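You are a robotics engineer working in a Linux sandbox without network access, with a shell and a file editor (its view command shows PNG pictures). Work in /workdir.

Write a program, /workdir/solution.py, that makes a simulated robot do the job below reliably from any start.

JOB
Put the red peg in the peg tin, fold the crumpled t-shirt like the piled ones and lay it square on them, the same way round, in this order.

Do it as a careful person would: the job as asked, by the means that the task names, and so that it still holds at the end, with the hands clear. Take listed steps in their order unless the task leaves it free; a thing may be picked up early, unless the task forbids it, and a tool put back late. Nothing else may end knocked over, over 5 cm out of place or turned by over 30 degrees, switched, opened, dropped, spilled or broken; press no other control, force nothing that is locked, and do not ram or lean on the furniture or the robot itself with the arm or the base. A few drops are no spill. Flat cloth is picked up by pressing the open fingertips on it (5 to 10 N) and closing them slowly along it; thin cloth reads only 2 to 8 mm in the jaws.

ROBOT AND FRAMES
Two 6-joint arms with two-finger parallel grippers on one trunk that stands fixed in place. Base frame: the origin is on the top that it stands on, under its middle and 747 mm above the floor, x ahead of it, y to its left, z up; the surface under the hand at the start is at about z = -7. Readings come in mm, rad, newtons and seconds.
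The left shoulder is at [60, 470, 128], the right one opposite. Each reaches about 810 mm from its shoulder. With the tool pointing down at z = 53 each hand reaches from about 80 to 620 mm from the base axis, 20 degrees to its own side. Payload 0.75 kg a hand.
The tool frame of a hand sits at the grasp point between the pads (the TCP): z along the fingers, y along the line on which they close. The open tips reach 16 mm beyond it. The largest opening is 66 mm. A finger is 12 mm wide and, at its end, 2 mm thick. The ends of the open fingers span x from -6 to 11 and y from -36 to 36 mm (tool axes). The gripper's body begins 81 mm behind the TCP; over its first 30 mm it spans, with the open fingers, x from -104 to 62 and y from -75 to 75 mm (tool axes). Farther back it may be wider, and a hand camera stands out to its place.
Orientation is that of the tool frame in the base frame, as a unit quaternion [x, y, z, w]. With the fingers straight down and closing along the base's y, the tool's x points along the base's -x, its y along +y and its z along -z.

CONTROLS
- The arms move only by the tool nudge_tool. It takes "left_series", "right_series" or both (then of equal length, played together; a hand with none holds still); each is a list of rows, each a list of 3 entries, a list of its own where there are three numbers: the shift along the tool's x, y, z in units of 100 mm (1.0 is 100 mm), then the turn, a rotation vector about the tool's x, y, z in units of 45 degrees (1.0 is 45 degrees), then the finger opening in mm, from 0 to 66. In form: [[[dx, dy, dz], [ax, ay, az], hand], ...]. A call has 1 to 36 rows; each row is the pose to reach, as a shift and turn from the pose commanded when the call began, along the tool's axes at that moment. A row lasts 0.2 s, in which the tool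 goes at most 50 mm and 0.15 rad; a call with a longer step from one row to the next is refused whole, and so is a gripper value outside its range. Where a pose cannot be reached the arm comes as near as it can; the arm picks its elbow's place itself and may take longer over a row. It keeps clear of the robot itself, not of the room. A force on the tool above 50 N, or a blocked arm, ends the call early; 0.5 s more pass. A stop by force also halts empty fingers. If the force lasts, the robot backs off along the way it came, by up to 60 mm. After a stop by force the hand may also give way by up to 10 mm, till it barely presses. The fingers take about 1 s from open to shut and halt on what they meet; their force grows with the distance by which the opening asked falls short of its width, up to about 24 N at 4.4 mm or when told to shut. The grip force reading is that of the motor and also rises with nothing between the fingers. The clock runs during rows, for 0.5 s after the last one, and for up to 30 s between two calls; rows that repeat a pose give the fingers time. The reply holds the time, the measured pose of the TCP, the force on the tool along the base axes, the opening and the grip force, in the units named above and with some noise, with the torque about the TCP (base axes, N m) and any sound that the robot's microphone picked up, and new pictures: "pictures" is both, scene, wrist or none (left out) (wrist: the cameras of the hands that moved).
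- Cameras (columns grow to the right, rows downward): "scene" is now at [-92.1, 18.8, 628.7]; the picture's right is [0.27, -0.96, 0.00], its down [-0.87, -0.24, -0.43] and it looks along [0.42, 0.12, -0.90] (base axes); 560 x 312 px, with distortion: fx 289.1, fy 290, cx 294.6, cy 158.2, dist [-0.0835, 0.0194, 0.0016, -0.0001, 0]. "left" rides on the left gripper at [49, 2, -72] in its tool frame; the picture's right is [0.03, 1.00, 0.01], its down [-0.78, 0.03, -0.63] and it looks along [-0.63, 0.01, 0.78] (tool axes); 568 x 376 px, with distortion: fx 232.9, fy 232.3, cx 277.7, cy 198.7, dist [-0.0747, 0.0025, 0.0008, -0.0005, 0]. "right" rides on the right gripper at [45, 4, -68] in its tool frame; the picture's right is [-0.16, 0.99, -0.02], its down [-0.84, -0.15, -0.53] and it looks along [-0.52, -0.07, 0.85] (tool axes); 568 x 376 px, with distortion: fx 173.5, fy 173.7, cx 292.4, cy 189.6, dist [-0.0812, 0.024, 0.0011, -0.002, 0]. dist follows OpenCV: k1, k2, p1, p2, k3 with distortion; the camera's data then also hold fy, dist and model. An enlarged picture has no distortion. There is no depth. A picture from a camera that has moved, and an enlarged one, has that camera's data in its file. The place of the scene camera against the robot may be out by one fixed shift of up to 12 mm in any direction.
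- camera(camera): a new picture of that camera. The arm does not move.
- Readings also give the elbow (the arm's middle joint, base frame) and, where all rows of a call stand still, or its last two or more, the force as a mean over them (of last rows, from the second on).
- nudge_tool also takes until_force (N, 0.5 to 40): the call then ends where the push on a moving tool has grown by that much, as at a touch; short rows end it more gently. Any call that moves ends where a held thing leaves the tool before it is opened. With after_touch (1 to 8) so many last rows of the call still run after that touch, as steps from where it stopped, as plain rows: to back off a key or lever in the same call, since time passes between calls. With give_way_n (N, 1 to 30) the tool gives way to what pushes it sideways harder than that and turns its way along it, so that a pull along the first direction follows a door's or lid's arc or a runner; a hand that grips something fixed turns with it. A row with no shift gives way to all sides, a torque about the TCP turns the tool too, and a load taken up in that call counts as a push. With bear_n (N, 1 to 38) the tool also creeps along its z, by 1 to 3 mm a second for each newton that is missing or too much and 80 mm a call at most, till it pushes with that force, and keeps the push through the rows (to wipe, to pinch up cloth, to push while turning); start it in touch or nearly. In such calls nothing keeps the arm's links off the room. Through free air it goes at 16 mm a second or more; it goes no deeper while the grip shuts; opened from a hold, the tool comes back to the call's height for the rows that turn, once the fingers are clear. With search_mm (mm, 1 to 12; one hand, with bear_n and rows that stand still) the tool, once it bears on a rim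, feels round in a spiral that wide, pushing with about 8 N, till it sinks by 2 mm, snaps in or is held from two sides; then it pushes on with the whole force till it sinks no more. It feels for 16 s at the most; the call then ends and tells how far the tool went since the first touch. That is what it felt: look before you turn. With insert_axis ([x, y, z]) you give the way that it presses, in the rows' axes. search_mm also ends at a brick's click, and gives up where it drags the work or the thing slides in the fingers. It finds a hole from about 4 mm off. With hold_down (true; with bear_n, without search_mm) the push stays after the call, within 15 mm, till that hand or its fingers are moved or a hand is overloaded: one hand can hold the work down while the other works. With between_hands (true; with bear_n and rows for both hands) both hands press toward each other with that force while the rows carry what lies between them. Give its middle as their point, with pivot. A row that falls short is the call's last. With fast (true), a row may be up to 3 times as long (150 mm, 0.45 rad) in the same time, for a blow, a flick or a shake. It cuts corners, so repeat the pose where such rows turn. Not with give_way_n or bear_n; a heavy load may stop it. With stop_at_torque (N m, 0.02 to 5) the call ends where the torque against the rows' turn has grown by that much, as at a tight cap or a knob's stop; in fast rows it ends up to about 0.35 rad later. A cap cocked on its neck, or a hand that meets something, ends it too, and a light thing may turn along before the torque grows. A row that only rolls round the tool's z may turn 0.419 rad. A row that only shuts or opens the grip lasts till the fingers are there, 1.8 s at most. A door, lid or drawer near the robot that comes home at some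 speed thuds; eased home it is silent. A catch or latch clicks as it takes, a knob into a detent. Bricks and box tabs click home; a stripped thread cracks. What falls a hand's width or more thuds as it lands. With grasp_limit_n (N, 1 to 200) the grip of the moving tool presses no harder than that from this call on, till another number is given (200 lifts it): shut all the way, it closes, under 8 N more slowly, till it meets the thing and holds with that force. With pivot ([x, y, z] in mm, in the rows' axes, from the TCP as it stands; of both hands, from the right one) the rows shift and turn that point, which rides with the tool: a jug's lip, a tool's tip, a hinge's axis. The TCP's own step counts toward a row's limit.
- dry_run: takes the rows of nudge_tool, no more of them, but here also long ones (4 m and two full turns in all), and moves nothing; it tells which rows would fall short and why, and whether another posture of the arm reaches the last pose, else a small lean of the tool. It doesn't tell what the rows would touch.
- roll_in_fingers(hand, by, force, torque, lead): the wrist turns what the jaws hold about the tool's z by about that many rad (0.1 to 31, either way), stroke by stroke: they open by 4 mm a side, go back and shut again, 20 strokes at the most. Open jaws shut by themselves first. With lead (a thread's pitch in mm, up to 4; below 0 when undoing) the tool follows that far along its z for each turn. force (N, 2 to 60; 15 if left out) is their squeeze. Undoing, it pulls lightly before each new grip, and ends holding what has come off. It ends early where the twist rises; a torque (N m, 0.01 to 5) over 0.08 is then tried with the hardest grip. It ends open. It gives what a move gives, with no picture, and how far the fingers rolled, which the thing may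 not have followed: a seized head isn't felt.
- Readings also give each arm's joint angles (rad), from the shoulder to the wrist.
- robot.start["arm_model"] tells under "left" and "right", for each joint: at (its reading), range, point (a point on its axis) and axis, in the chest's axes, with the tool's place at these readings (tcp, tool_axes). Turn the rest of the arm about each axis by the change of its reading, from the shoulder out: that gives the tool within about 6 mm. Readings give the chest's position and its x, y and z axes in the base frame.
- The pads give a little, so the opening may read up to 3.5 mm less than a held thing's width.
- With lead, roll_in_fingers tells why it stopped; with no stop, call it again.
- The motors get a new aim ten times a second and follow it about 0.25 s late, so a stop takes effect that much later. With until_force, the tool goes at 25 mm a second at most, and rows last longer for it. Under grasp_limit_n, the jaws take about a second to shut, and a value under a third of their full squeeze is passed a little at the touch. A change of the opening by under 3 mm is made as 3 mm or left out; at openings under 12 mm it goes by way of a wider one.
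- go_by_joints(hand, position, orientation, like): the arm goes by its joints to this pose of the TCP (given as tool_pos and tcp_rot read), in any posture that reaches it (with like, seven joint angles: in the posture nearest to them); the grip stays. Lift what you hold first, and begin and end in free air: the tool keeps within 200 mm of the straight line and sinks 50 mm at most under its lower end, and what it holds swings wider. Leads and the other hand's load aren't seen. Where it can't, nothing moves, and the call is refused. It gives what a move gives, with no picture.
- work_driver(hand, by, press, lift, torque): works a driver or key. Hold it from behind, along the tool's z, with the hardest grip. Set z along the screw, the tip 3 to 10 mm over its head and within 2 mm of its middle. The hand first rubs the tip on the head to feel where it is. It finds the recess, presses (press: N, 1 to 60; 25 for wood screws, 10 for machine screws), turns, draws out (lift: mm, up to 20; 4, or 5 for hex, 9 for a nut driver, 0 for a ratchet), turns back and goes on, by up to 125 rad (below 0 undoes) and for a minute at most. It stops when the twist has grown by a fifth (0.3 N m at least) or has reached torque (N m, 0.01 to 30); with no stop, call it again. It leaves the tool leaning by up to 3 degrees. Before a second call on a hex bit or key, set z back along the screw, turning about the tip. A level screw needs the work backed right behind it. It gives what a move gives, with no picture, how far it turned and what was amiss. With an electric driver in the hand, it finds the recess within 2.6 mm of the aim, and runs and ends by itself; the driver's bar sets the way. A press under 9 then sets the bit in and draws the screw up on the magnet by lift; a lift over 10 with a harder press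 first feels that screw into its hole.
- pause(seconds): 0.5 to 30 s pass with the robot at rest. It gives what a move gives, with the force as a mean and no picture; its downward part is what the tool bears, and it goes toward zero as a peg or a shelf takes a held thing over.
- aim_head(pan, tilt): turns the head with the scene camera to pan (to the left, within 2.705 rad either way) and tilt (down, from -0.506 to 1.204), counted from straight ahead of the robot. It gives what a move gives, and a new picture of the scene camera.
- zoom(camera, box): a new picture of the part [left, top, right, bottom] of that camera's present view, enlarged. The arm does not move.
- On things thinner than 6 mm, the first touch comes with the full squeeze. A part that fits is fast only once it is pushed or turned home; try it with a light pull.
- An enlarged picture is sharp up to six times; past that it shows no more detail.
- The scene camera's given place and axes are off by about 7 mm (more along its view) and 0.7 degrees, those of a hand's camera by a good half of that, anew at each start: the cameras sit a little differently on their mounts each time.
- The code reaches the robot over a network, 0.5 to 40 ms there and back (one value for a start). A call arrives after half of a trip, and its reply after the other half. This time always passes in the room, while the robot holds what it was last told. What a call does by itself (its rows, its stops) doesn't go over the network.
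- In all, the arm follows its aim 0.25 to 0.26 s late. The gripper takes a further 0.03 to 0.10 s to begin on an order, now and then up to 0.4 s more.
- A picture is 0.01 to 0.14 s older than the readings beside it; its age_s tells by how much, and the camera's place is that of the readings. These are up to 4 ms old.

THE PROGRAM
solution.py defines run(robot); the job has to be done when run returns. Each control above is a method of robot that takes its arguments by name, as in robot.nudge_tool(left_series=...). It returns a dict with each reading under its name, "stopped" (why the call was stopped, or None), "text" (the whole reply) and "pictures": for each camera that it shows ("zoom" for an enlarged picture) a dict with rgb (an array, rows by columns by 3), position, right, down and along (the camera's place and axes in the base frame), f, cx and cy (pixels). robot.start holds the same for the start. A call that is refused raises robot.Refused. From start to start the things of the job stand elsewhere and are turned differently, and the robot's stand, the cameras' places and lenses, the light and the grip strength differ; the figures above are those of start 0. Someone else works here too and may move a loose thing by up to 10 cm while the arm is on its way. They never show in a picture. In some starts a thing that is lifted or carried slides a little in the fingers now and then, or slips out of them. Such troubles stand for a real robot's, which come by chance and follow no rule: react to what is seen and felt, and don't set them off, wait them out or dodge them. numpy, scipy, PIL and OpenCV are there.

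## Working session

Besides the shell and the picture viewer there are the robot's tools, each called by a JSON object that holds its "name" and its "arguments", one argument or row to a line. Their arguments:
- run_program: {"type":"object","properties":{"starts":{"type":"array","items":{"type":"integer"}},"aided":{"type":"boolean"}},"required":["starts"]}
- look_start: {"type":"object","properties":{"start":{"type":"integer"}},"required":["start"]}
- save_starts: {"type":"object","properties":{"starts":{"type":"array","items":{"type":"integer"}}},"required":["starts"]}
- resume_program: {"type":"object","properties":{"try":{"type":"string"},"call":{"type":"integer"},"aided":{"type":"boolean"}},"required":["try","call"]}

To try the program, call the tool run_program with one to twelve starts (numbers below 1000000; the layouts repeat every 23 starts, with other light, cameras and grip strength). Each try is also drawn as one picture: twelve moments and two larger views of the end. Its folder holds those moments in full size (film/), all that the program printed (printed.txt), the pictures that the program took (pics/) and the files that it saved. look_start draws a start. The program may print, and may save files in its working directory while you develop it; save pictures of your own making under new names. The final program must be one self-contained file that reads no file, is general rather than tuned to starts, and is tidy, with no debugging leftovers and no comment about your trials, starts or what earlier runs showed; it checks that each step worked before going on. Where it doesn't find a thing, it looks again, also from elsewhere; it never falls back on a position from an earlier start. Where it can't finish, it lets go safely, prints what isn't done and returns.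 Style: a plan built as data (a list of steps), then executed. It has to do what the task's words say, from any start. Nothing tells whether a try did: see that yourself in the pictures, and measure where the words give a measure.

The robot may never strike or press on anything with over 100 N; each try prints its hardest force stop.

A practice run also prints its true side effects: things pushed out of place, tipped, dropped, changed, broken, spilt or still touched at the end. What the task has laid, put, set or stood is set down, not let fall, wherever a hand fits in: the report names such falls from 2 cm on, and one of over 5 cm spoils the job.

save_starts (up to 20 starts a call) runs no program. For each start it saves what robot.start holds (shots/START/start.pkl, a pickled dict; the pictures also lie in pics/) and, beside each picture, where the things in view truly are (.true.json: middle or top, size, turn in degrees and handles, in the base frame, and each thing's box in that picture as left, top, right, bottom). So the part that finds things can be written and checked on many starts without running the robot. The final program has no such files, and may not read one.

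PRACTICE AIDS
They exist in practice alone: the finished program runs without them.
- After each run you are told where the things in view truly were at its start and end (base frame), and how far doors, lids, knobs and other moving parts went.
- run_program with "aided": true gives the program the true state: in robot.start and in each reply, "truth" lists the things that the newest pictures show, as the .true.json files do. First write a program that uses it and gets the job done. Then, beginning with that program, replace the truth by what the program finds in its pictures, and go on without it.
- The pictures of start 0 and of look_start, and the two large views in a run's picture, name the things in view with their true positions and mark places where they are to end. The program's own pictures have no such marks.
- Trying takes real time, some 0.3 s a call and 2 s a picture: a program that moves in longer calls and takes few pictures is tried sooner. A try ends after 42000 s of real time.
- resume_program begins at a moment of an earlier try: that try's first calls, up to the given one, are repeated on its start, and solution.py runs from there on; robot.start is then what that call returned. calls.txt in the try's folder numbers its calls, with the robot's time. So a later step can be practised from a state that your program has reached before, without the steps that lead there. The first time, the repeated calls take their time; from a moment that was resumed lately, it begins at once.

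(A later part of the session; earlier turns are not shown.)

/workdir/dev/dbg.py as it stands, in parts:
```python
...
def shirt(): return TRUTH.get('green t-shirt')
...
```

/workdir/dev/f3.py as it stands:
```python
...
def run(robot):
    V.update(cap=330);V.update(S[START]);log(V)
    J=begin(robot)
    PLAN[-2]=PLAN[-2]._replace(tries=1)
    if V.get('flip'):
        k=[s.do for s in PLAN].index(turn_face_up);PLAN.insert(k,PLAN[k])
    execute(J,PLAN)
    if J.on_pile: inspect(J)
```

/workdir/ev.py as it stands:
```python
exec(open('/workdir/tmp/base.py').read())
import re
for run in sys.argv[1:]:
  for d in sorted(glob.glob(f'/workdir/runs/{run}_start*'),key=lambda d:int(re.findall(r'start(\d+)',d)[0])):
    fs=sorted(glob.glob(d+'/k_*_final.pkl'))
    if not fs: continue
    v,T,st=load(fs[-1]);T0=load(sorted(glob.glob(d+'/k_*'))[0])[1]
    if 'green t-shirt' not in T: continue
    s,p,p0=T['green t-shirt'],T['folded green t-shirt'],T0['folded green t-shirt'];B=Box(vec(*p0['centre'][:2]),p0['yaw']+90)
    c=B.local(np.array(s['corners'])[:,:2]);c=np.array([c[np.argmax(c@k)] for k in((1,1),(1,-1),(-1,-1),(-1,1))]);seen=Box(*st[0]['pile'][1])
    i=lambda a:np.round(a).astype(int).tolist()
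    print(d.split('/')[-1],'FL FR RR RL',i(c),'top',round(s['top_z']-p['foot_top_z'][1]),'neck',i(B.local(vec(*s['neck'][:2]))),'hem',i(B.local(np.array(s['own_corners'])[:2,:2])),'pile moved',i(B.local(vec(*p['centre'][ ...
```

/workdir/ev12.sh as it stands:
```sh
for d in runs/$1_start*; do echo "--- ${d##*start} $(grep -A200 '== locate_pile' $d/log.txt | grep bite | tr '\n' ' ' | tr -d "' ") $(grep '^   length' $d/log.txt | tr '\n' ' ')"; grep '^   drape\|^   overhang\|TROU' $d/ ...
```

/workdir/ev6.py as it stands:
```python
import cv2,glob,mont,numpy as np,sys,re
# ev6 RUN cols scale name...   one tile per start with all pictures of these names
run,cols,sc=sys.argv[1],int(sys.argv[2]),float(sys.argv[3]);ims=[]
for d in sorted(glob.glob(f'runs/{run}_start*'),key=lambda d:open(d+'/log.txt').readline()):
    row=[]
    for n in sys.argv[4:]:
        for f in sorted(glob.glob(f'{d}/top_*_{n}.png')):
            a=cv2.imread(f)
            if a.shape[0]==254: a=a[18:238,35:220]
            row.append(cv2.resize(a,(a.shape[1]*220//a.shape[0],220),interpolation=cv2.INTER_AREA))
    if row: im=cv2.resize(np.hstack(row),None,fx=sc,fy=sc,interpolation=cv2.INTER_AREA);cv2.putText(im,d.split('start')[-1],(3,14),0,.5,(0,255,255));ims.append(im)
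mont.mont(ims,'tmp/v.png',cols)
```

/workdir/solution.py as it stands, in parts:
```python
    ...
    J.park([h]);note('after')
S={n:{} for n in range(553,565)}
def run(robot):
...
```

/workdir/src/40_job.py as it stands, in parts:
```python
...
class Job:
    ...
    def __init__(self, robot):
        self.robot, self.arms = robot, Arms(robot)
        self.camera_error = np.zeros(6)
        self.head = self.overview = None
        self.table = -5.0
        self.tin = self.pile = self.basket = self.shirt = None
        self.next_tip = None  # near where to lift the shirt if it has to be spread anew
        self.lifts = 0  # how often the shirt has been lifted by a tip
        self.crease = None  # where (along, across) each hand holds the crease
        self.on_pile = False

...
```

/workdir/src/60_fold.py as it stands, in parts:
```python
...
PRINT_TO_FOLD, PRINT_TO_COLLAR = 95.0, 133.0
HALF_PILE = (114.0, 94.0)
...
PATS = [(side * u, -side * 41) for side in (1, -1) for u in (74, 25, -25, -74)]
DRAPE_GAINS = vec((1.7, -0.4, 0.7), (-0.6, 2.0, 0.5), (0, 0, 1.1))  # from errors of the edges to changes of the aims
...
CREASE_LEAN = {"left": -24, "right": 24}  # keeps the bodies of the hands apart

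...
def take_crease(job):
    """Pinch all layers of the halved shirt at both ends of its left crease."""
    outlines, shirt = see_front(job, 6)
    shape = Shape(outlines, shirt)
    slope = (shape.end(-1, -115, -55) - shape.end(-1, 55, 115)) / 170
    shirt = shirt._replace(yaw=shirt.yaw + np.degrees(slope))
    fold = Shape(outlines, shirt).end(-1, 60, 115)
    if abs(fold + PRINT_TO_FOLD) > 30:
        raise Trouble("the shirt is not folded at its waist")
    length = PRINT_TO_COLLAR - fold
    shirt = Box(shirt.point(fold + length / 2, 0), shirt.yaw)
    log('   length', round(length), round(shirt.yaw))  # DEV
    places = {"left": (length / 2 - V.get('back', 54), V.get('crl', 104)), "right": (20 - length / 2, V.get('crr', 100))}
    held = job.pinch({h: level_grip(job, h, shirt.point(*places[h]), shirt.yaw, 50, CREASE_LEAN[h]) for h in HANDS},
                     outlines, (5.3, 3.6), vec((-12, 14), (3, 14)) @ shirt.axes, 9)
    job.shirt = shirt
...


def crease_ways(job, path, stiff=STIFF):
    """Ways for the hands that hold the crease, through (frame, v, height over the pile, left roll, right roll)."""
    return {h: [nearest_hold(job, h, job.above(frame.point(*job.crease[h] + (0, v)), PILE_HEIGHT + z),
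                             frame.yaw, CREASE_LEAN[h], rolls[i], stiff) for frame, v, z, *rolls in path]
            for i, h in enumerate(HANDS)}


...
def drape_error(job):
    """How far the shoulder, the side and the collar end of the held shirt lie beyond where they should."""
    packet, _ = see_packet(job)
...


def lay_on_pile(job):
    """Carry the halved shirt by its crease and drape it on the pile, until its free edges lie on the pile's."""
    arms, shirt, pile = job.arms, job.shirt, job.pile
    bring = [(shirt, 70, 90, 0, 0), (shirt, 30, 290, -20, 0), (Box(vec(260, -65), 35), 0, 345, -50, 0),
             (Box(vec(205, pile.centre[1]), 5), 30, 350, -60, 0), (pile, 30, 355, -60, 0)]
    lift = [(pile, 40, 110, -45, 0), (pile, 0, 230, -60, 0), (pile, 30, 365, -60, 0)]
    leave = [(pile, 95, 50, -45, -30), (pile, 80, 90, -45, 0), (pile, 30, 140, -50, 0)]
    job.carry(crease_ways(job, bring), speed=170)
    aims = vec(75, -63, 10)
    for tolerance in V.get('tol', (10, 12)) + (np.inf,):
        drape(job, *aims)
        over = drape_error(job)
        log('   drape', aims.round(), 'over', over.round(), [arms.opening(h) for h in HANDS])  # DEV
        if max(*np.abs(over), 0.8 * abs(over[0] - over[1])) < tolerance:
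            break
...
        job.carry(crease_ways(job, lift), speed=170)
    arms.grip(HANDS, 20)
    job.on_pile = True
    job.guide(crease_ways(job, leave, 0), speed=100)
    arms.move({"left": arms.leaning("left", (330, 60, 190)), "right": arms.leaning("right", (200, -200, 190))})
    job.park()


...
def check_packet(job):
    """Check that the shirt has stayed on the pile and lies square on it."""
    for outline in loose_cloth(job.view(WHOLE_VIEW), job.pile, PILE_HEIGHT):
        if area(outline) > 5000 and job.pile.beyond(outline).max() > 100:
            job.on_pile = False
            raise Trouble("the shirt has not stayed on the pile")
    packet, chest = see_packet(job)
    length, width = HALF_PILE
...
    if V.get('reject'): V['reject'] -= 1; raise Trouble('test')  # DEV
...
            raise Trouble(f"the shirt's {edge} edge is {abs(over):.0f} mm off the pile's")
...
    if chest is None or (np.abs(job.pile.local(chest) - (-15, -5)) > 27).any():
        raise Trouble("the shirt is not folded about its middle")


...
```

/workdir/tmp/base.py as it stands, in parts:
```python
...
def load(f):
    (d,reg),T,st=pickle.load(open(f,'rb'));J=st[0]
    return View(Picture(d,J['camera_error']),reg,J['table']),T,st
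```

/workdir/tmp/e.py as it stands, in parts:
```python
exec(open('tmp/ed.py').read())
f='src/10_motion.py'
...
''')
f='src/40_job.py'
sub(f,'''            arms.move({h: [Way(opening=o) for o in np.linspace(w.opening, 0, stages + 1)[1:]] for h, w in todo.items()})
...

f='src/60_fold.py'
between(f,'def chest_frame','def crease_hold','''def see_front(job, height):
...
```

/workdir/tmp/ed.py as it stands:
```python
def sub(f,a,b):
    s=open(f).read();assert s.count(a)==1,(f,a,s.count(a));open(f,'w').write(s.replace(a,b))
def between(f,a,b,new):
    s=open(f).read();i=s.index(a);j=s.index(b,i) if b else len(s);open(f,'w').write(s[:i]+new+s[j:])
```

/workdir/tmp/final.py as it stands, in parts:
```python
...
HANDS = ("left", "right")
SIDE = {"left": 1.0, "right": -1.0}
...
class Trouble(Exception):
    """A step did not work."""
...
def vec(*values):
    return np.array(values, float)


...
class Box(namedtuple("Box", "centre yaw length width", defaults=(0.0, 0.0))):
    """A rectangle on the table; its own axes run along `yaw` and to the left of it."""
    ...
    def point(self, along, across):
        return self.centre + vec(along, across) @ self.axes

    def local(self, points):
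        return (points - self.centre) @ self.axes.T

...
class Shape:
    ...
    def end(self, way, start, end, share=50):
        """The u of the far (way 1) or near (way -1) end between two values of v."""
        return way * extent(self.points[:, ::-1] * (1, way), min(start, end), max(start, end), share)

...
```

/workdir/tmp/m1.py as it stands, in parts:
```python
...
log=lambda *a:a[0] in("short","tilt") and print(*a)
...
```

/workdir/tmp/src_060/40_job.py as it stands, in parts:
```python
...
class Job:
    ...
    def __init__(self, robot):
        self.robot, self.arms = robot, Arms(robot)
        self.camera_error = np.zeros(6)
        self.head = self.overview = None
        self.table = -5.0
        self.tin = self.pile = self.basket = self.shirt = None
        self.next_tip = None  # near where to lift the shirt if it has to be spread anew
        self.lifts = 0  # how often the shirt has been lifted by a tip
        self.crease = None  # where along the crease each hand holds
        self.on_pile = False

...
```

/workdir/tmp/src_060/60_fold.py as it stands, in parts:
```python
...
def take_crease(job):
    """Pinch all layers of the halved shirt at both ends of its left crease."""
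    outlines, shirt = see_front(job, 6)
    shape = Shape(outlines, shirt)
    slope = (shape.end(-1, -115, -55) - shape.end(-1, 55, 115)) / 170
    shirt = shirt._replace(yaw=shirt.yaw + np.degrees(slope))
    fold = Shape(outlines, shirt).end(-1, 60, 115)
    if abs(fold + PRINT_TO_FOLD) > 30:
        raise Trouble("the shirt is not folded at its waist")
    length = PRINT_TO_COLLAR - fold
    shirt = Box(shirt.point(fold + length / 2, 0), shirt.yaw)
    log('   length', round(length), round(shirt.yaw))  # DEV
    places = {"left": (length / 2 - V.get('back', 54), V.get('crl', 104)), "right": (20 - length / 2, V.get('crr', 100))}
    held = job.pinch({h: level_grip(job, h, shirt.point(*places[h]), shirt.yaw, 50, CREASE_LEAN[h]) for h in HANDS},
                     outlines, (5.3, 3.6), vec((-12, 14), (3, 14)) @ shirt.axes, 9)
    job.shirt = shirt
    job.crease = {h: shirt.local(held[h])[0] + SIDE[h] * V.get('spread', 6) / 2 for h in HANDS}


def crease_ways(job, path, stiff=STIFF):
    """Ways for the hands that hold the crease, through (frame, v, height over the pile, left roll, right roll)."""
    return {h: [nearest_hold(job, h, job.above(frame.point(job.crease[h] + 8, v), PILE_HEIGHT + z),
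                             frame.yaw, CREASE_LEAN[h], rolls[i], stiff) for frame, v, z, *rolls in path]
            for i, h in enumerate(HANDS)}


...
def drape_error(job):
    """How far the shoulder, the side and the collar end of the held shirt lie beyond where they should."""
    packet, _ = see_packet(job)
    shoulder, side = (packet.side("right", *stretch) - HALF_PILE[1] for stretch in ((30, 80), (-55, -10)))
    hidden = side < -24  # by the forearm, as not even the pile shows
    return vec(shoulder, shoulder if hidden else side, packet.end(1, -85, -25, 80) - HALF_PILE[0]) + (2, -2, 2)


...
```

```bash
cd /workdir && python3 - <<'E'
exec(open('tmp/ed.py').read())
f='src/60_fold.py'
between(f,"    shoulder, side = (packet.side(","def lay_on_pile",'''    places = np.arange(70, -60, -5)
    edge = np.array([packet.side("right", u, u + 5) for u in places]) - HALF_PILE[1]
    shows = np.logical_and.accumulate((np.diff(edge, prepend=0) > -5) | (places > 15))  # up to the forearm
    shoulder, side = np.polyval(np.polyfit(places[shows], edge[shows], 1), (55, -35))
    return vec(shoulder, side, packet.end(1, -85, -25, 80) - HALF_PILE[0]) + (2, -1, 5)


''')
between(f,"    job.crease = {h: shirt","def crease_ways",'''    job.crease = {}
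    for hand in HANDS:  # a hand that had to try again has more cloth beyond its fingers
        u, v = shirt.local(held[hand])
        job.crease[hand] = vec(u + 7 + 3 * SIDE[hand], -SECOND_BITE[hand] * (v > places[hand][1] + 1))


''')
sub(f,"frame.point(job.crease[h] + 8, v)".replace('8','7'),"frame.point(*job.crease[h] + (0, v))")
sub(f,"CREASE_LEAN = {",'SECOND_BITE = {"left": 12, "right": 5}\nCREASE_LEAN = {')
between(f,"    length, width = HALF_PILE\n    overhang","    if chest is None or (np.abs",'''    length, width = HALF_PILE
    outmost, bulk = (vec(packet.end(1, -width, width, share) - length, -packet.end(-1, -width, width, share) - length,
                         *(packet.side(h, -length, length, share) - width - 5 for h in HANDS)) for share in (97, 60))
    log('   overhang', outmost.round(), bulk.round(), chest is not None and job.pile.local(chest).round())  # DEV
    if V.get('reject'): V['reject'] -= 1; raise Trouble('test')  # DEV
    for edge, over, usual in zip(("front", "rear") + HANDS, outmost, bulk + (COLLAR_RISE, 0, 0, 0)):
        if abs(over) > 21:
            raise Trouble(f"the shirt's {edge} edge is {abs(over):.0f} mm off the pile's")
        if over - usual > 15:
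            raise Trouble(f"cloth sticks out at the shirt's {edge} edge")
    if outmost.reshape(2, 2).sum(1).max() > 25:
        raise Trouble("the folded shirt is larger than the piled ones")
''')
sub(f,"HALF_PILE = (114.0, 94.0)\n","HALF_PILE = (114.0, 94.0)\nCOLLAR_RISE = 8.0  # how far the collar stands beyond the shoulders\n")
sub('src/40_job.py',"# where along the crease each hand holds","# where (along, across) each hand holds the crease")
sub('dev/f3.py',"range(553,565)","range(565,577)")
E
grep -n 'crease' tmp/mock.py; python3 fin.py tmp/final.py; python3 tmp/m1.py 0 13 6 | grep -v 'tilt right\|^short' | cut -c1-200; cat > tmp/t35.py <<'E'
exec(open('/workdir/tmp/base.py').read())
V={};top=lambda *a,**k:0
class J: pass
for f in sorted(glob.glob('runs/061_start*/k_*_final.pkl')+glob.glob('runs/054_start49[12]/k_*_final.pkl')):
    v,T,st=load(f);j=J();j.pile=Box(*st[0]['pile'][1]);j.view=lambda r:v;j.on_pile=True;log=lambda *a:print(f[5:18],*a,end=' ')
    try: check_packet(j);print()
    except Trouble as e: print(e)
E
python3 tmp/t35.py; sh mk.sh f3
```

```text
1304 lines
##### 0 (array([  36., -235.]), -3.0)
1.8
##### 13 (array([ -18., -229.]), -1.0)
  ! ['lay_on_pile:189', 'drape:153'] left [  63. -172.  108.] str 0.971 roll 1.41 bend 0.29 spin 0.99 trunk 64 step 0.24
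1.6
##### 6 (array([   0., -190.]), 0)
1.4
054_start491/    overhang [8. 1. 7. 8.] [-8. -2.  5.  3.] [-11.  -7.] 
054_start492/    overhang [ 4.  3.  7. -1.] [-15.   1.   3.  -3.] [-15.   5.] 
061_start553/    overhang [-2.  6. 15. 15.] [-11.  -2.  11.  13.] [-16.   2.] the folded shirt is larger than the piled ones
061_start554/    overhang [-0.  1.  4. -2.] [-11.  -1.   3.  -6.] [-10.  -9.] 
061_start555/    overhang [-1. -3.  3. -9.] [-10.  -5.   2. -11.] [-11.  -8.] 
061_start556/    overhang [ 2. -0. 18.  3.] [-8. -3. 16. -0.] [-10.  -7.] 
061_start557/    overhang [ 4. -5.  9.  8.] [-2. -6.  7. -1.] [-6. -9.] 
061_start558/    overhang [ 0. -6.  2.  1.] [-3. -8.  1. -5.] [-12.   2.] 
061_start559/    overhang [ 4. -4.  3.  1.] [-3. -6.  2. -0.] [-3. -5.] 
061_start560/    overhang [ 0. -1. 13.  5.] [-9. -3.  9. -0.] [-10.  -4.] 
061_start561/    overhang [-7. -2. -1. -6.] [-17.  -4.  -2.  -8.] [-18. -10.] 
061_start562/    overhang [ 1. -1.  4.  3.] [-5. -3.  2. -2.] [-4. -2.] 
061_start563/    overhang [-3. -1. 14. -9.] [-11.  -2.  10. -11.] [-12.   4.] 
061_start564/    overhang [-3.  9.  6. 21.] [-12.   6.   5.  11.] [-16. -10.] the shirt's right edge is 21 mm off the pile's
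```

{"name": "run_program", "arguments": {
  "starts": [565,566,567,568,569,570,571,572,573,574,575,576],
  "aided": true
}}

```text
start 565: the program ran to its end; ended at 310 s after 176 calls; force stops 0; side effects: none; picture: runs/062_start565/film.png
truly, at the start (base frame, mm): red peg middle [318.0, -11.0, 6.0], turned -63.0 degrees; peg tin top [234.0, -275.0, 3.0], turned -106.0 degrees; green t-shirt middle [171.0, 163.0, 24.0], its own corners (two of the hem, then the upper outer ends) [[190.0, 162.0, 0.0], [142.0, 208.0, 0.0], [111.0, 237.0, 4.0], [254.0, 110.0, -1.0]], the middle of its top edge [140.0, 274.0, 0.0], 24% lying open; blue peg middle [259.0, -255.0, 11.0], turned -106.0 degrees; peg tin middle [234.0, -275.0, 17.0], turned -106.0 degrees; folded green t-shirt middle [-18.0, -229.0, 29.0], turned -91.0 degrees; folded green t-shirt middle [-5.0, -222.0, 8.0], turned -93.0 degrees; washing basket middle [459.0, 440.0, 32.0], turned -22.0 degrees
truly, at the end (base frame, mm): red peg middle [233.0, -280.0, 11.0], turned -106.0 degrees; peg tin top [236.0, -277.0, 3.0], turned -106.0 degrees; green t-shirt middle [-34.0, -226.0, 53.0], its own corners (two of the hem, then the upper outer ends) [[72.0, -176.0, 48.0], [24.0, -219.0, 42.0], [-5.0, -191.0, 41.0], [-34.0, -252.0, 54.0]], the middle of its top edge [77.0, -229.0, 45.0], 29% lying open; washing basket middle [459.0, 440.0, 32.0], turned -22.0 degrees; peg tin middle [236.0, -277.0, 17.0], turned -106.0 degrees; blue peg middle [266.0, -258.0, 11.0], turned -105.0 degrees; folded green t-shirt middle [-18.0, -229.0, 29.0], turned -91.0 degrees; folded green t-shirt middle [-5.0, -222.0, 8.0], turned -93.0 degrees

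start 566: the program ran to its end; ended at 301 s after 177 calls; force stops 0; side effects: none; picture: runs/062_start566/film.png
truly, at the start (base frame, mm): red peg middle [355.0, -21.0, 3.0], turned -76.0 degrees; peg tin top [333.0, -197.0, 0.0], turned -96.0 degrees; green t-shirt middle [205.0, 146.0, 21.0], its own corners (two of the hem, then the upper outer ends) [[220.0, 135.0, -3.0], [204.0, 199.0, -3.0], [193.0, 240.0, 1.0], [248.0, 57.0, -4.0]], the middle of its top edge [237.0, 256.0, -3.0], 24% lying open; blue peg middle [353.0, -174.0, 8.0], turned -96.0 degrees; peg tin middle [333.0, -197.0, 14.0], turned -96.0 degrees; folded green t-shirt middle [94.0, -218.0, 27.0], turned -92.0 degrees; folded green t-shirt middle [104.0, -218.0, 5.0], turned -95.0 degrees
truly, at the end (base frame, mm): red peg middle [319.0, -209.0, 8.0], turned -105.0 degrees; peg tin top [329.0, -201.0, 0.0], turned -100.0 degrees; green t-shirt middle [84.0, -225.0, 49.0], its own corners (two of the hem, then the upper outer ends) [[177.0, -185.0, 47.0], [180.0, -242.0, 38.0], [148.0, -197.0, 46.0], [84.0, -265.0, 58.0]], the middle of its top edge [187.0, -218.0, 46.0], 27% lying open; washing basket middle [448.0, 605.0, 33.0], turned 10.0 degrees; peg tin middle [329.0, -201.0, 14.0], turned -100.0 degrees; blue peg middle [357.0, -180.0, 8.0], turned -102.0 degrees; folded green t-shirt middle [94.0, -218.0, 27.0], turned -92.0 degrees; folded green t-shirt middle [104.0, -218.0, 5.0], turned -95.0 degrees

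start 567: the program ran to its end; ended at 315 s after 182 calls; force stops 0; side effects: none; picture: runs/062_start567/film.png
truly, at the start (base frame, mm): red peg middle [279.0, 18.0, 7.0], turned 104.0 degrees; peg tin top [349.0, -167.0, 3.0], turned -108.0 degrees; green t-shirt middle [159.0, 192.0, 24.0], its own corners (two of the hem, then the upper outer ends) [[177.0, 184.0, 0.0], [146.0, 243.0, 0.0], [127.0, 281.0, 4.0], [221.0, 114.0, 0.0]], the middle of its top edge [166.0, 306.0, 0.0], 24% lying open; blue peg middle [376.0, -151.0, 11.0], turned -108.0 degrees; peg tin middle [349.0, -167.0, 16.0], turned -108.0 degrees; washing basket middle [461.0, 556.0, 37.0], turned -3.0 degrees; folded green t-shirt middle [54.0, -225.0, 30.0], turned -89.0 degrees; folded green t-shirt middle [64.0, -222.0, 9.0], turned -92.0 degrees
truly, at the end (base frame, mm): red peg middle [341.0, -179.0, 11.0], turned 72.0 degrees; peg tin top [349.0, -167.0, 3.0], turned -108.0 degrees; green t-shirt middle [44.0, -226.0, 53.0], its own corners (two of the hem, then the upper outer ends) [[129.0, -192.0, 42.0], [127.0, -222.0, 42.0], [84.0, -181.0, 43.0], [52.0, -241.0, 56.0]], the middle of its top edge [159.0, -228.0, 44.0], 29% lying open; washing basket middle [461.0, 556.0, 37.0], turned -3.0 degrees; peg tin middle [349.0, -167.0, 16.0], turned -108.0 degrees; blue peg middle [377.0, -151.0, 11.0], turned -105.0 degrees; folded green t-shirt middle [54.0, -225.0, 30.0], turned -89.0 degrees; folded green t-shirt middle [64.0, -221.0, 9.0], turned -92.0 degrees

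start 568: the program ran to its end; ended at 332 s after 192 calls; force stops 0; side effects: none; picture: runs/062_start568/film.png
truly, at the start (base frame, mm): red peg middle [382.0, 118.0, 7.0], turned -147.0 degrees; peg tin top [323.0, -153.0, 3.0], turned -83.0 degrees; green t-shirt middle [172.0, 190.0, 24.0], its own corners (two of the hem, then the upper outer ends) [[190.0, 184.0, 0.0], [153.0, 240.0, 0.0], [129.0, 275.0, 4.0], [242.0, 120.0, 0.0]], the middle of its top edge [165.0, 305.0, 0.0], 24% lying open; blue peg middle [338.0, -128.0, 11.0], turned -83.0 degrees; peg tin middle [323.0, -153.0, 16.0], turned -83.0 degrees; folded green t-shirt middle [29.0, -180.0, 30.0], turned -97.0 degrees; folded green t-shirt middle [39.0, -180.0, 9.0], turned -100.0 degrees; washing basket middle [478.0, 528.0, 34.0], turned 3.0 degrees
truly, at the end (base frame, mm): red peg middle [323.0, -179.0, 11.0], turned -83.0 degrees; peg tin top [320.0, -154.0, 3.0], turned -84.0 degrees; green t-shirt middle [20.0, -182.0, 52.0], its own corners (two of the hem, then the upper outer ends) [[95.0, -183.0, 42.0], [115.0, -247.0, 42.0], [80.0, -168.0, 41.0], [17.0, -187.0, 58.0]], the middle of its top edge [125.0, -186.0, 49.0], 29% lying open; washing basket middle [478.0, 528.0, 34.0], turned 3.0 degrees; peg tin middle [320.0, -154.0, 16.0], turned -84.0 degrees; blue peg middle [335.0, -129.0, 11.0], turned -84.0 degrees; folded green t-shirt middle [29.0, -180.0, 30.0], turned -97.0 degrees; folded green t-shirt middle [39.0, -180.0, 9.0], turned -100.0 degrees

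start 569: the program ran to its end; ended at 310 s after 176 calls; force stops 0; side effects: none; picture: runs/062_start569/film.png
truly, at the start (base frame, mm): red peg middle [302.0, 114.0, 5.0], turned -155.0 degrees; peg tin top [338.0, -138.0, 1.0], turned -73.0 degrees; green t-shirt middle [176.0, 220.0, 23.0], its own corners (two of the hem, then the upper outer ends) [[191.0, 209.0, -2.0], [174.0, 273.0, -1.0], [162.0, 314.0, 3.0], [220.0, 132.0, -2.0]], the middle of its top edge [206.0, 331.0, -1.0], 24% lying open; blue peg middle [348.0, -107.0, 10.0], turned -73.0 degrees; peg tin middle [338.0, -138.0, 16.0], turned -73.0 degrees; folded green t-shirt middle [56.0, -254.0, 28.0], turned -91.0 degrees; folded green t-shirt middle [66.0, -251.0, 7.0], turned -93.0 degrees
truly, at the end (base frame, mm): red peg middle [340.0, -148.0, 10.0], turned -75.0 degrees; peg tin top [338.0, -138.0, 1.0], turned -73.0 degrees; green t-shirt middle [41.0, -257.0, 55.0], its own corners (two of the hem, then the upper outer ends) [[115.0, -248.0, 53.0], [100.0, -224.0, 40.0], [54.0, -209.0, 45.0], [81.0, -293.0, 51.0]], the middle of its top edge [161.0, -264.0, 48.0], 26% lying open; washing basket middle [491.0, 604.0, 33.0], turned -3.0 degrees; folded green t-shirt middle [56.0, -254.0, 28.0], turned -91.0 degrees; folded green t-shirt middle [66.0, -251.0, 7.0], turned -93.0 degrees; peg tin middle [338.0, -138.0, 16.0], turned -73.0 degrees; blue peg middle [348.0, -107.0, 10.0], turned -73.0 degrees

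start 570: the program ran to its end; ended at 327 s after 176 calls; force stops 0; side effects: none; picture: runs/062_start570/film.png
truly, at the start (base frame, mm): red peg middle [118.0, 27.0, -1.0], turned 6.0 degrees; peg tin top [384.0, -84.0, -5.0], turned -76.0 degrees; green t-shirt middle [117.0, 213.0, 16.0], its own corners (two of the hem, then the upper outer ends) [[133.0, 203.0, -8.0], [111.0, 266.0, -8.0], [97.0, 306.0, -4.0], [167.0, 128.0, -9.0]], the middle of its top edge [140.0, 326.0, -8.0], 24% lying open; blue peg middle [396.0, -55.0, 3.0], turned -76.0 degrees; peg tin middle [384.0, -84.0, 9.0], turned -76.0 degrees; washing basket middle [455.0, 585.0, 26.0], turned -23.0 degrees; folded green t-shirt middle [61.0, -244.0, 22.0], turned -88.0 degrees; folded green t-shirt middle [71.0, -240.0, 1.0], turned -91.0 degrees
truly, at the end (base frame, mm): red peg middle [387.0, -100.0, 3.0], turned 102.0 degrees; peg tin top [384.0, -84.0, -5.0], turned -76.0 degrees; green t-shirt middle [44.0, -238.0, 45.0], its own corners (two of the hem, then the upper outer ends) [[148.0, -181.0, 34.0], [105.0, -198.0, 34.0], [60.0, -220.0, 33.0], [46.0, -275.0, 45.0]], the middle of its top edge [153.0, -244.0, 37.0], 26% lying open; washing basket middle [455.0, 585.0, 26.0], turned -23.0 degrees; folded green t-shirt middle [61.0, -244.0, 22.0], turned -88.0 degrees; folded green t-shirt middle [71.0, -240.0, 1.0], turned -91.0 degrees; peg tin middle [384.0, -84.0, 9.0], turned -76.0 degrees; blue peg middle [401.0, -53.0, 3.0], turned -78.0 degrees

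start 571: the program ran to its end; ended at 296 s after 176 calls; force stops 0; side effects: none; picture: runs/062_start571/film.png
truly, at the start (base frame, mm): red peg middle [251.0, -32.0, 2.0], turned 99.0 degrees; peg tin top [304.0, -222.0, -2.0], turned -101.0 degrees; green t-shirt middle [50.0, 159.0, 19.0], its own corners (two of the hem, then the upper outer ends) [[69.0, 156.0, -5.0], [24.0, 206.0, -5.0], [-5.0, 236.0, -1.0], [130.0, 101.0, -6.0]], the middle of its top edge [26.0, 272.0, -5.0], 24% lying open; blue peg middle [328.0, -200.0, 6.0], turned -101.0 degrees; peg tin middle [304.0, -222.0, 12.0], turned -101.0 degrees; folded green t-shirt middle [0.0, -231.0, 25.0], turned -86.0 degrees; folded green t-shirt middle [10.0, -226.0, 4.0], turned -89.0 degrees
truly, at the end (base frame, mm): red peg middle [297.0, -232.0, 6.0], turned 81.0 degrees; peg tin top [304.0, -222.0, -2.0], turned -101.0 degrees; green t-shirt middle [-13.0, -230.0, 48.0], its own corners (two of the hem, then the upper outer ends) [[86.0, -167.0, 44.0], [63.0, -229.0, 40.0], [34.0, -192.0, 36.0], [-10.0, -258.0, 53.0]], the middle of its top edge [99.0, -221.0, 42.0], 27% lying open; washing basket middle [348.0, 521.0, 29.0], turned -3.0 degrees; peg tin middle [304.0, -222.0, 12.0], turned -101.0 degrees; blue peg middle [330.0, -200.0, 6.0], turned -96.0 degrees; folded green t-shirt middle [0.0, -231.0, 25.0], turned -86.0 degrees; folded green t-shirt middle [10.0, -226.0, 4.0], turned -89.0 degrees

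start 572: the program ran to its end; ended at 329 s after 191 calls; force stops 0; side effects: none; picture: runs/062_start572/film.png
truly, at the start (base frame, mm): red peg middle [101.0, 24.0, 4.0], turned 43.0 degrees; peg tin top [317.0, -199.0, -1.0], turned -94.0 degrees; green t-shirt middle [182.0, 183.0, 21.0], its own corners (two of the hem, then the upper outer ends) [[197.0, 171.0, -4.0], [183.0, 236.0, -4.0], [174.0, 277.0, 0.0], [222.0, 92.0, -4.0]], the middle of its top edge [218.0, 292.0, -3.0], 24% lying open; blue peg middle [338.0, -175.0, 8.0], turned -94.0 degrees; peg tin middle [317.0, -199.0, 13.0], turned -94.0 degrees; folded green t-shirt middle [39.0, -232.0, 26.0], turned -95.0 degrees; folded green t-shirt middle [50.0, -229.0, 5.0], turned -98.0 degrees; washing basket middle [562.0, 509.0, 29.0], turned -7.0 degrees
truly, at the end (base frame, mm): red peg middle [313.0, -213.0, 8.0], turned 84.0 degrees; peg tin top [320.0, -200.0, -1.0], turned -93.0 degrees; green t-shirt middle [34.0, -241.0, 49.0], its own corners (two of the hem, then the upper outer ends) [[107.0, -208.0, 45.0], [135.0, -292.0, 38.0], [110.0, -229.0, 38.0], [40.0, -275.0, 54.0]], the middle of its top edge [139.0, -242.0, 41.0], 29% lying open; peg tin middle [320.0, -200.0, 13.0], turned -93.0 degrees; blue peg middle [345.0, -175.0, 8.0], turned -90.0 degrees; washing basket middle [562.0, 509.0, 29.0], turned -7.0 degrees; folded green t-shirt middle [39.0, -231.0, 26.0], turned -96.0 degrees; folded green t-shirt middle [50.0, -229.0, 5.0], turned -98.0 degrees

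start 573: the program ran to its end; ended at 288 s after 168 calls; force stops 0; side effects: none; picture: runs/062_start573/film.png
truly, at the start (base frame, mm): red peg middle [114.0, -77.0, 2.0], turned -22.0 degrees; peg tin top [322.0, -197.0, -2.0], turned -95.0 degrees; green t-shirt middle [169.0, 140.0, 20.0], its own corners (two of the hem, then the upper outer ends) [[188.0, 140.0, -4.0], [136.0, 182.0, -4.0], [103.0, 209.0, 0.0], [256.0, 93.0, -5.0]], the middle of its top edge [129.0, 248.0, -4.0], 24% lying open; blue peg middle [342.0, -172.0, 6.0], turned -95.0 degrees; peg tin middle [322.0, -197.0, 12.0], turned -95.0 degrees; folded green t-shirt middle [12.0, -225.0, 26.0], turned -82.0 degrees; folded green t-shirt middle [24.0, -217.0, 5.0], turned -85.0 degrees
truly, at the end (base frame, mm): red peg middle [317.0, -213.0, 6.0], turned 81.0 degrees; peg tin top [323.0, -199.0, -2.0], turned -96.0 degrees; green t-shirt middle [-1.0, -223.0, 48.0], its own corners (two of the hem, then the upper outer ends) [[97.0, -156.0, 42.0], [78.0, -210.0, 38.0], [27.0, -174.0, 37.0], [-3.0, -263.0, 50.0]], the middle of its top edge [100.0, -216.0, 41.0], 26% lying open; washing basket middle [365.0, 543.0, 30.0], turned 35.0 degrees; peg tin middle [323.0, -199.0, 12.0], turned -96.0 degrees; blue peg middle [350.0, -173.0, 6.0], turned -98.0 degrees; folded green t-shirt middle [12.0, -225.0, 26.0], turned -82.0 degrees; folded green t-shirt middle [24.0, -217.0, 5.0], turned -85.0 degrees

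start 574: the program ran to its end; ended at 299 s after 169 calls; force stops 0; side effects: none; picture: runs/062_start574/film.png
truly, at the start (base frame, mm): red peg middle [296.0, 19.0, 6.0], turned 117.0 degrees; peg tin top [325.0, -211.0, 1.0], turned -71.0 degrees; green t-shirt middle [224.0, 184.0, 23.0], its own corners (two of the hem, then the upper outer ends) [[242.0, 179.0, -1.0], [203.0, 233.0, -1.0], [177.0, 267.0, 3.0], [296.0, 118.0, -2.0]], the middle of its top edge [212.0, 299.0, -1.0], 24% lying open; blue peg middle [334.0, -181.0, 10.0], turned -71.0 degrees; peg tin middle [325.0, -211.0, 14.0], turned -71.0 degrees; folded green t-shirt middle [67.0, -216.0, 29.0], turned -84.0 degrees; folded green t-shirt middle [79.0, -209.0, 7.0], turned -86.0 degrees
truly, at the end (base frame, mm): red peg middle [328.0, -221.0, 10.0], turned 111.0 degrees; peg tin top [327.0, -210.0, 1.0], turned -71.0 degrees; green t-shirt middle [60.0, -210.0, 51.0], its own corners (two of the hem, then the upper outer ends) [[134.0, -184.0, 41.0], [140.0, -221.0, 42.0], [97.0, -165.0, 40.0], [83.0, -237.0, 55.0]], the middle of its top edge [174.0, -208.0, 41.0], 28% lying open; washing basket middle [423.0, 569.0, 31.0], turned 5.0 degrees; peg tin middle [327.0, -210.0, 14.0], turned -71.0 degrees; blue peg middle [339.0, -178.0, 10.0], turned -71.0 degrees; folded green t-shirt middle [67.0, -216.0, 29.0], turned -84.0 degrees; folded green t-shirt middle [79.0, -209.0, 7.0], turned -86.0 degrees

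start 575: the program ran to its end; ended at 325 s after 190 calls; force stops 0; side effects: none; picture: runs/062_start575/film.png
truly, at the start (base frame, mm): red peg middle [97.0, -35.0, 1.0], turned 22.0 degrees; peg tin top [259.0, -184.0, -3.0], turned -94.0 degrees; green t-shirt middle [123.0, 217.0, 18.0], its own corners (two of the hem, then the upper outer ends) [[137.0, 205.0, -6.0], [124.0, 270.0, -6.0], [116.0, 312.0, -2.0], [160.0, 126.0, -6.0]], the middle of its top edge [160.0, 326.0, -6.0], 24% lying open; blue peg middle [279.0, -161.0, 5.0], turned -94.0 degrees; peg tin middle [259.0, -184.0, 10.0], turned -94.0 degrees; folded green t-shirt middle [36.0, -235.0, 24.0], turned -93.0 degrees; folded green t-shirt middle [47.0, -231.0, 3.0], turned -95.0 degrees
truly, at the end (base frame, mm): red peg middle [257.0, -204.0, 5.0], turned 83.0 degrees; peg tin top [259.0, -184.0, -3.0], turned -94.0 degrees; green t-shirt middle [33.0, -238.0, 46.0], its own corners (two of the hem, then the upper outer ends) [[108.0, -224.0, 36.0], [124.0, -298.0, 36.0], [91.0, -225.0, 36.0], [43.0, -273.0, 49.0]], the middle of its top edge [143.0, -235.0, 36.0], 29% lying open; washing basket middle [462.0, 547.0, 30.0], turned 11.0 degrees; peg tin middle [259.0, -184.0, 10.0], turned -94.0 degrees; blue peg middle [283.0, -160.0, 5.0], turned -92.0 degrees; folded green t-shirt middle [36.0, -235.0, 24.0], turned -93.0 degrees; folded green t-shirt middle [47.0, -231.0, 3.0], turned -95.0 degrees

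start 576: the program ran to its end; ended at 291 s after 170 calls; force stops 0; side effects: none; picture: runs/062_start576/film.png
truly, at the start (base frame, mm): red peg middle [273.0, 63.0, 6.0], turned -23.0 degrees; peg tin top [337.0, -160.0, 1.0], turned -117.0 degrees; green t-shirt middle [82.0, 176.0, 23.0], its own corners (two of the hem, then the upper outer ends) [[96.0, 164.0, -1.0], [84.0, 230.0, -1.0], [77.0, 271.0, 3.0], [118.0, 84.0, -1.0]], the middle of its top edge [122.0, 284.0, -1.0], 24% lying open; blue peg middle [366.0, -145.0, 9.0], turned -117.0 degrees; peg tin middle [337.0, -160.0, 14.0], turned -117.0 degrees; washing basket middle [464.0, 498.0, 31.0], turned 42.0 degrees; folded green t-shirt middle [8.0, -235.0, 29.0], turned -95.0 degrees; folded green t-shirt middle [18.0, -234.0, 8.0], turned -98.0 degrees
truly, at the end (base frame, mm): red peg middle [326.0, -163.0, 9.0], turned -120.0 degrees; peg tin top [333.0, -159.0, 1.0], turned -118.0 degrees; green t-shirt middle [0.0, -236.0, 52.0], its own corners (two of the hem, then the upper outer ends) [[100.0, -214.0, 41.0], [79.0, -241.0, 41.0], [31.0, -203.0, 40.0], [7.0, -275.0, 58.0]], the middle of its top edge [110.0, -246.0, 42.0], 28% lying open; washing basket middle [461.0, 506.0, 31.0], turned 40.0 degrees; peg tin middle [333.0, -159.0, 14.0], turned -118.0 degrees; blue peg middle [364.0, -145.0, 9.0], turned -115.0 degrees; folded green t-shirt middle [8.0, -235.0, 29.0], turned -95.0 degrees; folded green t-shirt middle [18.0, -234.0, 8.0], turned -98.0 degrees
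```

```bash
cd /workdir; sh ev12.sh 062; python3 ev6.py 062 4 1.6 final
```

```text
--- 565 bite3{left:7.3,right:3.5}bite2{right:5.9}    length 221 49 
 drape [ 75 -63 10] over [ 3 9 -2] [45, 52]
 overhang [-6 -1 5 5] [-16 -2 3 -0] [-15 -2]
--- 566 bite3{left:7.4,right:7.9}    length 227 54 
 drape [ 75 -63 10] over [ 7 3 -11] [64, 72]
 drape [ 78 -67 -2] over [11 6 -6] [60, 68]
 overhang [-9 6 4 6] [-17 2 3 4] [-13 -10]
--- 567 bite3{left:4.8,right:6.4}bite2{left:6.4}    length 226 49 
 drape [ 75 -63 10] over [18 14 3] [61, 54]
 drape [101 -43 13] over [7 6 4] [61, 51]
 overhang [ 3 -2 5 8] [-7 -3 3 4] [-14 -13]
--- 568 bite3{left:6.8,right:4.7}    length 219 51 
 drape [ 75 -63 10] over [ 1 -12 -6] [61, 43]
 drape [ 76 -90 3] over [ 9 2 -5] [47, 41]
 overhang [-4 -1 4 10] [-13 -2 -1 5] [-13 -3]
--- 569 bite3{left:6.0,right:6.8}    length 230 53 
 drape [ 75 -63 10] over [14 15 4] [40, 62]
 drape [ 96 -40 15] over [1 0 1] [40, 60]
 overhang [-1 4 8 5] [-10 1 7 -5] [ -2 -16]
--- 570 bite3{left:6.3,right:6.3}    length 220 52 
 drape [ 75 -63 10] over [ -3 -8 -10] [48, 50]
 overhang [-12 -1 6 -8] [-21 -3 5 -10] [-17 -4]
--- 571 bite3{left:6.0,right:4.7}    length 224 51 
 drape [ 75 -63 10] over [ 7 -2 -2] [49, 44]
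 overhang [-5 1 5 2] [-13 -2 4 -3] [-13 -7]
--- 572 bite3{left:5.0,right:6.6}bite2{left:7.7}    length 223 50 
 drape [ 75 -63 10] over [18 -0 -4] [74, 60]
 drape [103 -76 5] over [19 1 -4] [73, 50]
 drape [132 -88 1] over [22 8 -1] [73, 46]
 overhang [-2 4 5 19] [-12 -2 3 10] [-16 -13]
--- 573 bite3{left:6.7,right:6.0}    length 225 49 
 drape [ 75 -63 10] over [-5 -5 -7] [63, 51]
 overhang [-10 -0 6 -7] [-14 -3 6 -9] [-17 -1]
--- 574 bite3{left:5.3,right:4.8}    length 234 52 
 drape [ 75 -63 10] over [-1 -6 2] [50, 41]
 overhang [ 2 -2 9 -7] [-9 -4 3 -9] [-6 -2]
--- 575 bite3{left:6.6,right:4.5}    length 226 51 
 drape [ 75 -63 10] over [ 7 -10 -6] [66, 42]
 drape [ 87 -91 3] over [14 1 -0] [63, 42]
 drape [109 -97 3] over [14 6 7] [59, 38]
 overhang [ 5 -2 5 9] [-2 -4 3 8] [-9 6]
--- 576 bite3{left:6.2,right:6.5}    length 225 53 
 drape [ 75 -63 10] over [ 7 -2 2] [50, 60]
 overhang [-2 -4 5 2] [-8 -6 5 -1] [-12 -8]
565 [[99, 86], [99, -89], [-103, -82], [-112, 90]] top 45 neck [95, 2] hem [[89, 55], [42, 11]] pile moved [0, 0] 0.0 seen [5, 2] 0
566 [[81, 90], [98, -97], [-108, -87], [-120, 75]] top 32 neck [93, 3] hem [[82, 36], [87, -21]] pile moved [0, 0] 0.0 seen [1, 0] 0
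567 [[86, 93], [101, -100], [-98, -94], [-110, 88]] top 41 neck [105, -5] hem [[76, 32], [73, 2]] pile moved [0, 0] 0.0 seen [-1, -4] 0
568 [[84, 92], [96, -102], [-96, -82], [-102, 101]] top 35 neck [96, 6] hem [[66, 5], [94, -56]] pile moved [0, 0] 0.0 seen [-1, -2] -1
569 [[92, 85], [101, -88], [-100, -75], [-112, 70]] top 47 neck [105, -8] hem [[59, 7], [43, 31]] pile moved [0, 0] 0.0 seen [3, 2] 0
570 [[96, 84], [89, -80], [-111, -62], [-108, 92]] top 47 neck [92, -3] hem [[89, 60], [46, 44]] pile moved [0, 0] 0.0 seen [6, 2] 0
571 [[97, 88], [97, -90], [-107, -72], [-105, 93]] top 44 neck [99, 3] hem [[90, 58], [63, -2]] pile moved [0, 0] 0.0 seen [3, 6] 0
572 [[93, 82], [98, -115], [-106, -78], [-119, 77]] top 32 neck [100, -1] hem [[66, 30], [101, -51]] pile moved [0, 1] -1.0 seen [3, 1] 0
573 [[100, 88], [86, -91], [-107, -66], [-106, 92]] top 44 neck [88, -3] hem [[94, 56], [67, 6]] pile moved [0, 0] 0.0 seen [-2, 0] 0
574 [[103, 95], [102, -81], [-93, -69], [-93, 106]] top 44 neck [107, -3] hem [[70, 25], [72, -13]] pile moved [0, 0] 0.0 seen [3, 4] 0
575 [[92, 96], [106, -103], [-97, -87], [-107, 90]] top 40 neck [107, 6] hem [[71, 15], [91, -58]] pile moved [0, 0] 0.0 seen [0, 2] 0
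576 [[90, 93], [98, -97], [-92, -78], [-102, 84]] top 47 neck [103, -2] hem [[90, 29], [71, 0]] pile moved [0, 0] 0.0 seen [2, 3] 0
```

View /workdir/tmp/v.png

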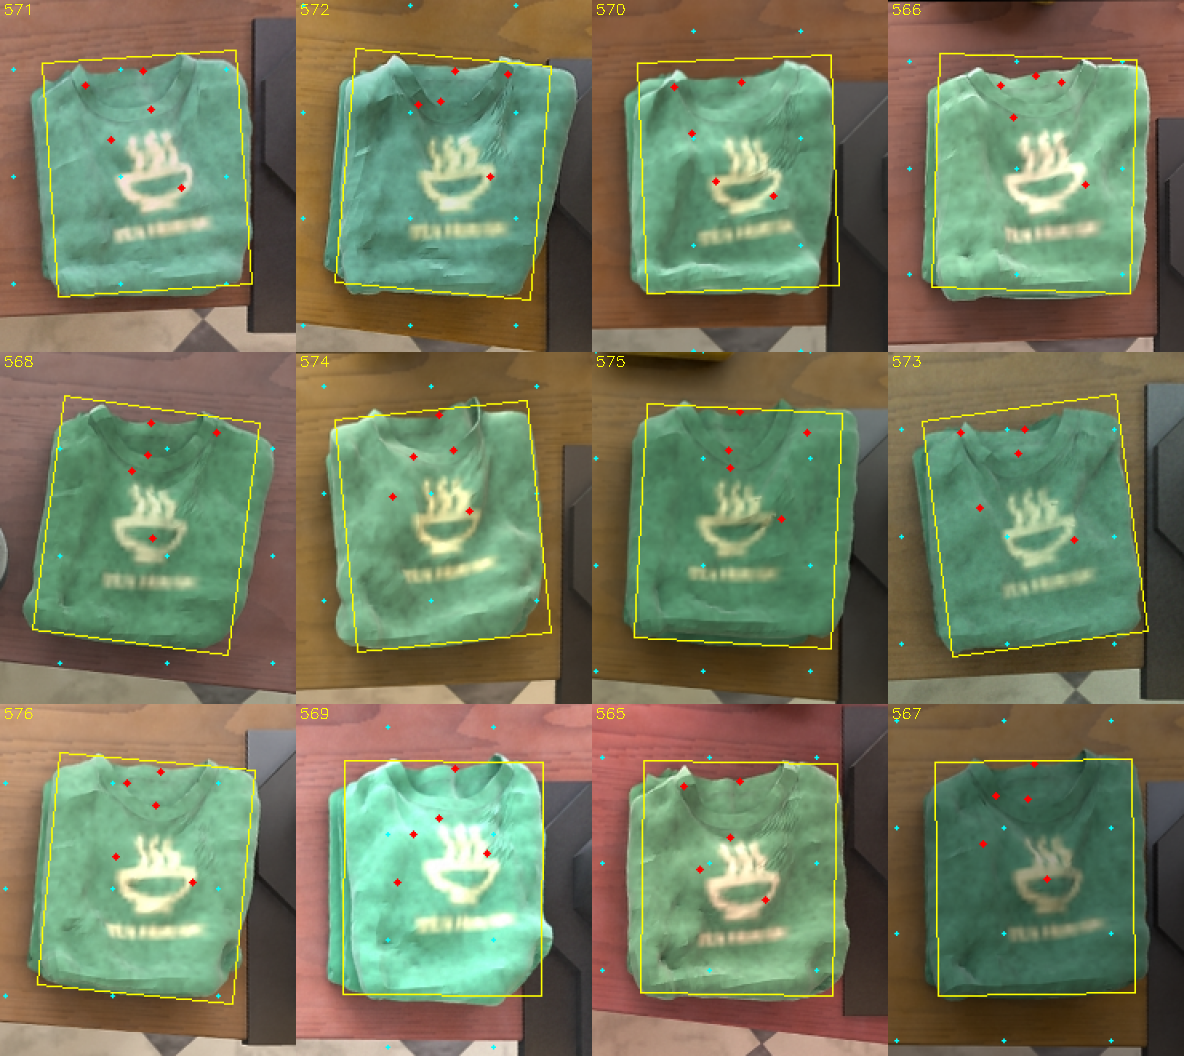

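```bash
cd /workdir && ls src && wc -l src/* && grep -n "DRAPE_GAINS" -r src | head
```

```text
00_head.py
10_motion.py
20_camera.py
30_things.py
40_job.py
50_spread.py
60_fold.py
70_plan.py
    9 src/00_head.py
  221 src/10_motion.py
  114 src/20_camera.py
  198 src/30_things.py
  302 src/40_job.py
  185 src/50_spread.py
  243 src/60_fold.py
   56 src/70_plan.py
 1328 total
src/60_fold.py:10:DRAPE_GAINS = vec((1.7, -0.4, 0.7), (-0.6, 2.0, 0.5), (0, 0, 1.1))  # from errors of the edges to changes of the aims
src/60_fold.py:194:        aims += np.clip(DRAPE_GAINS @ over, -32, 32)
```

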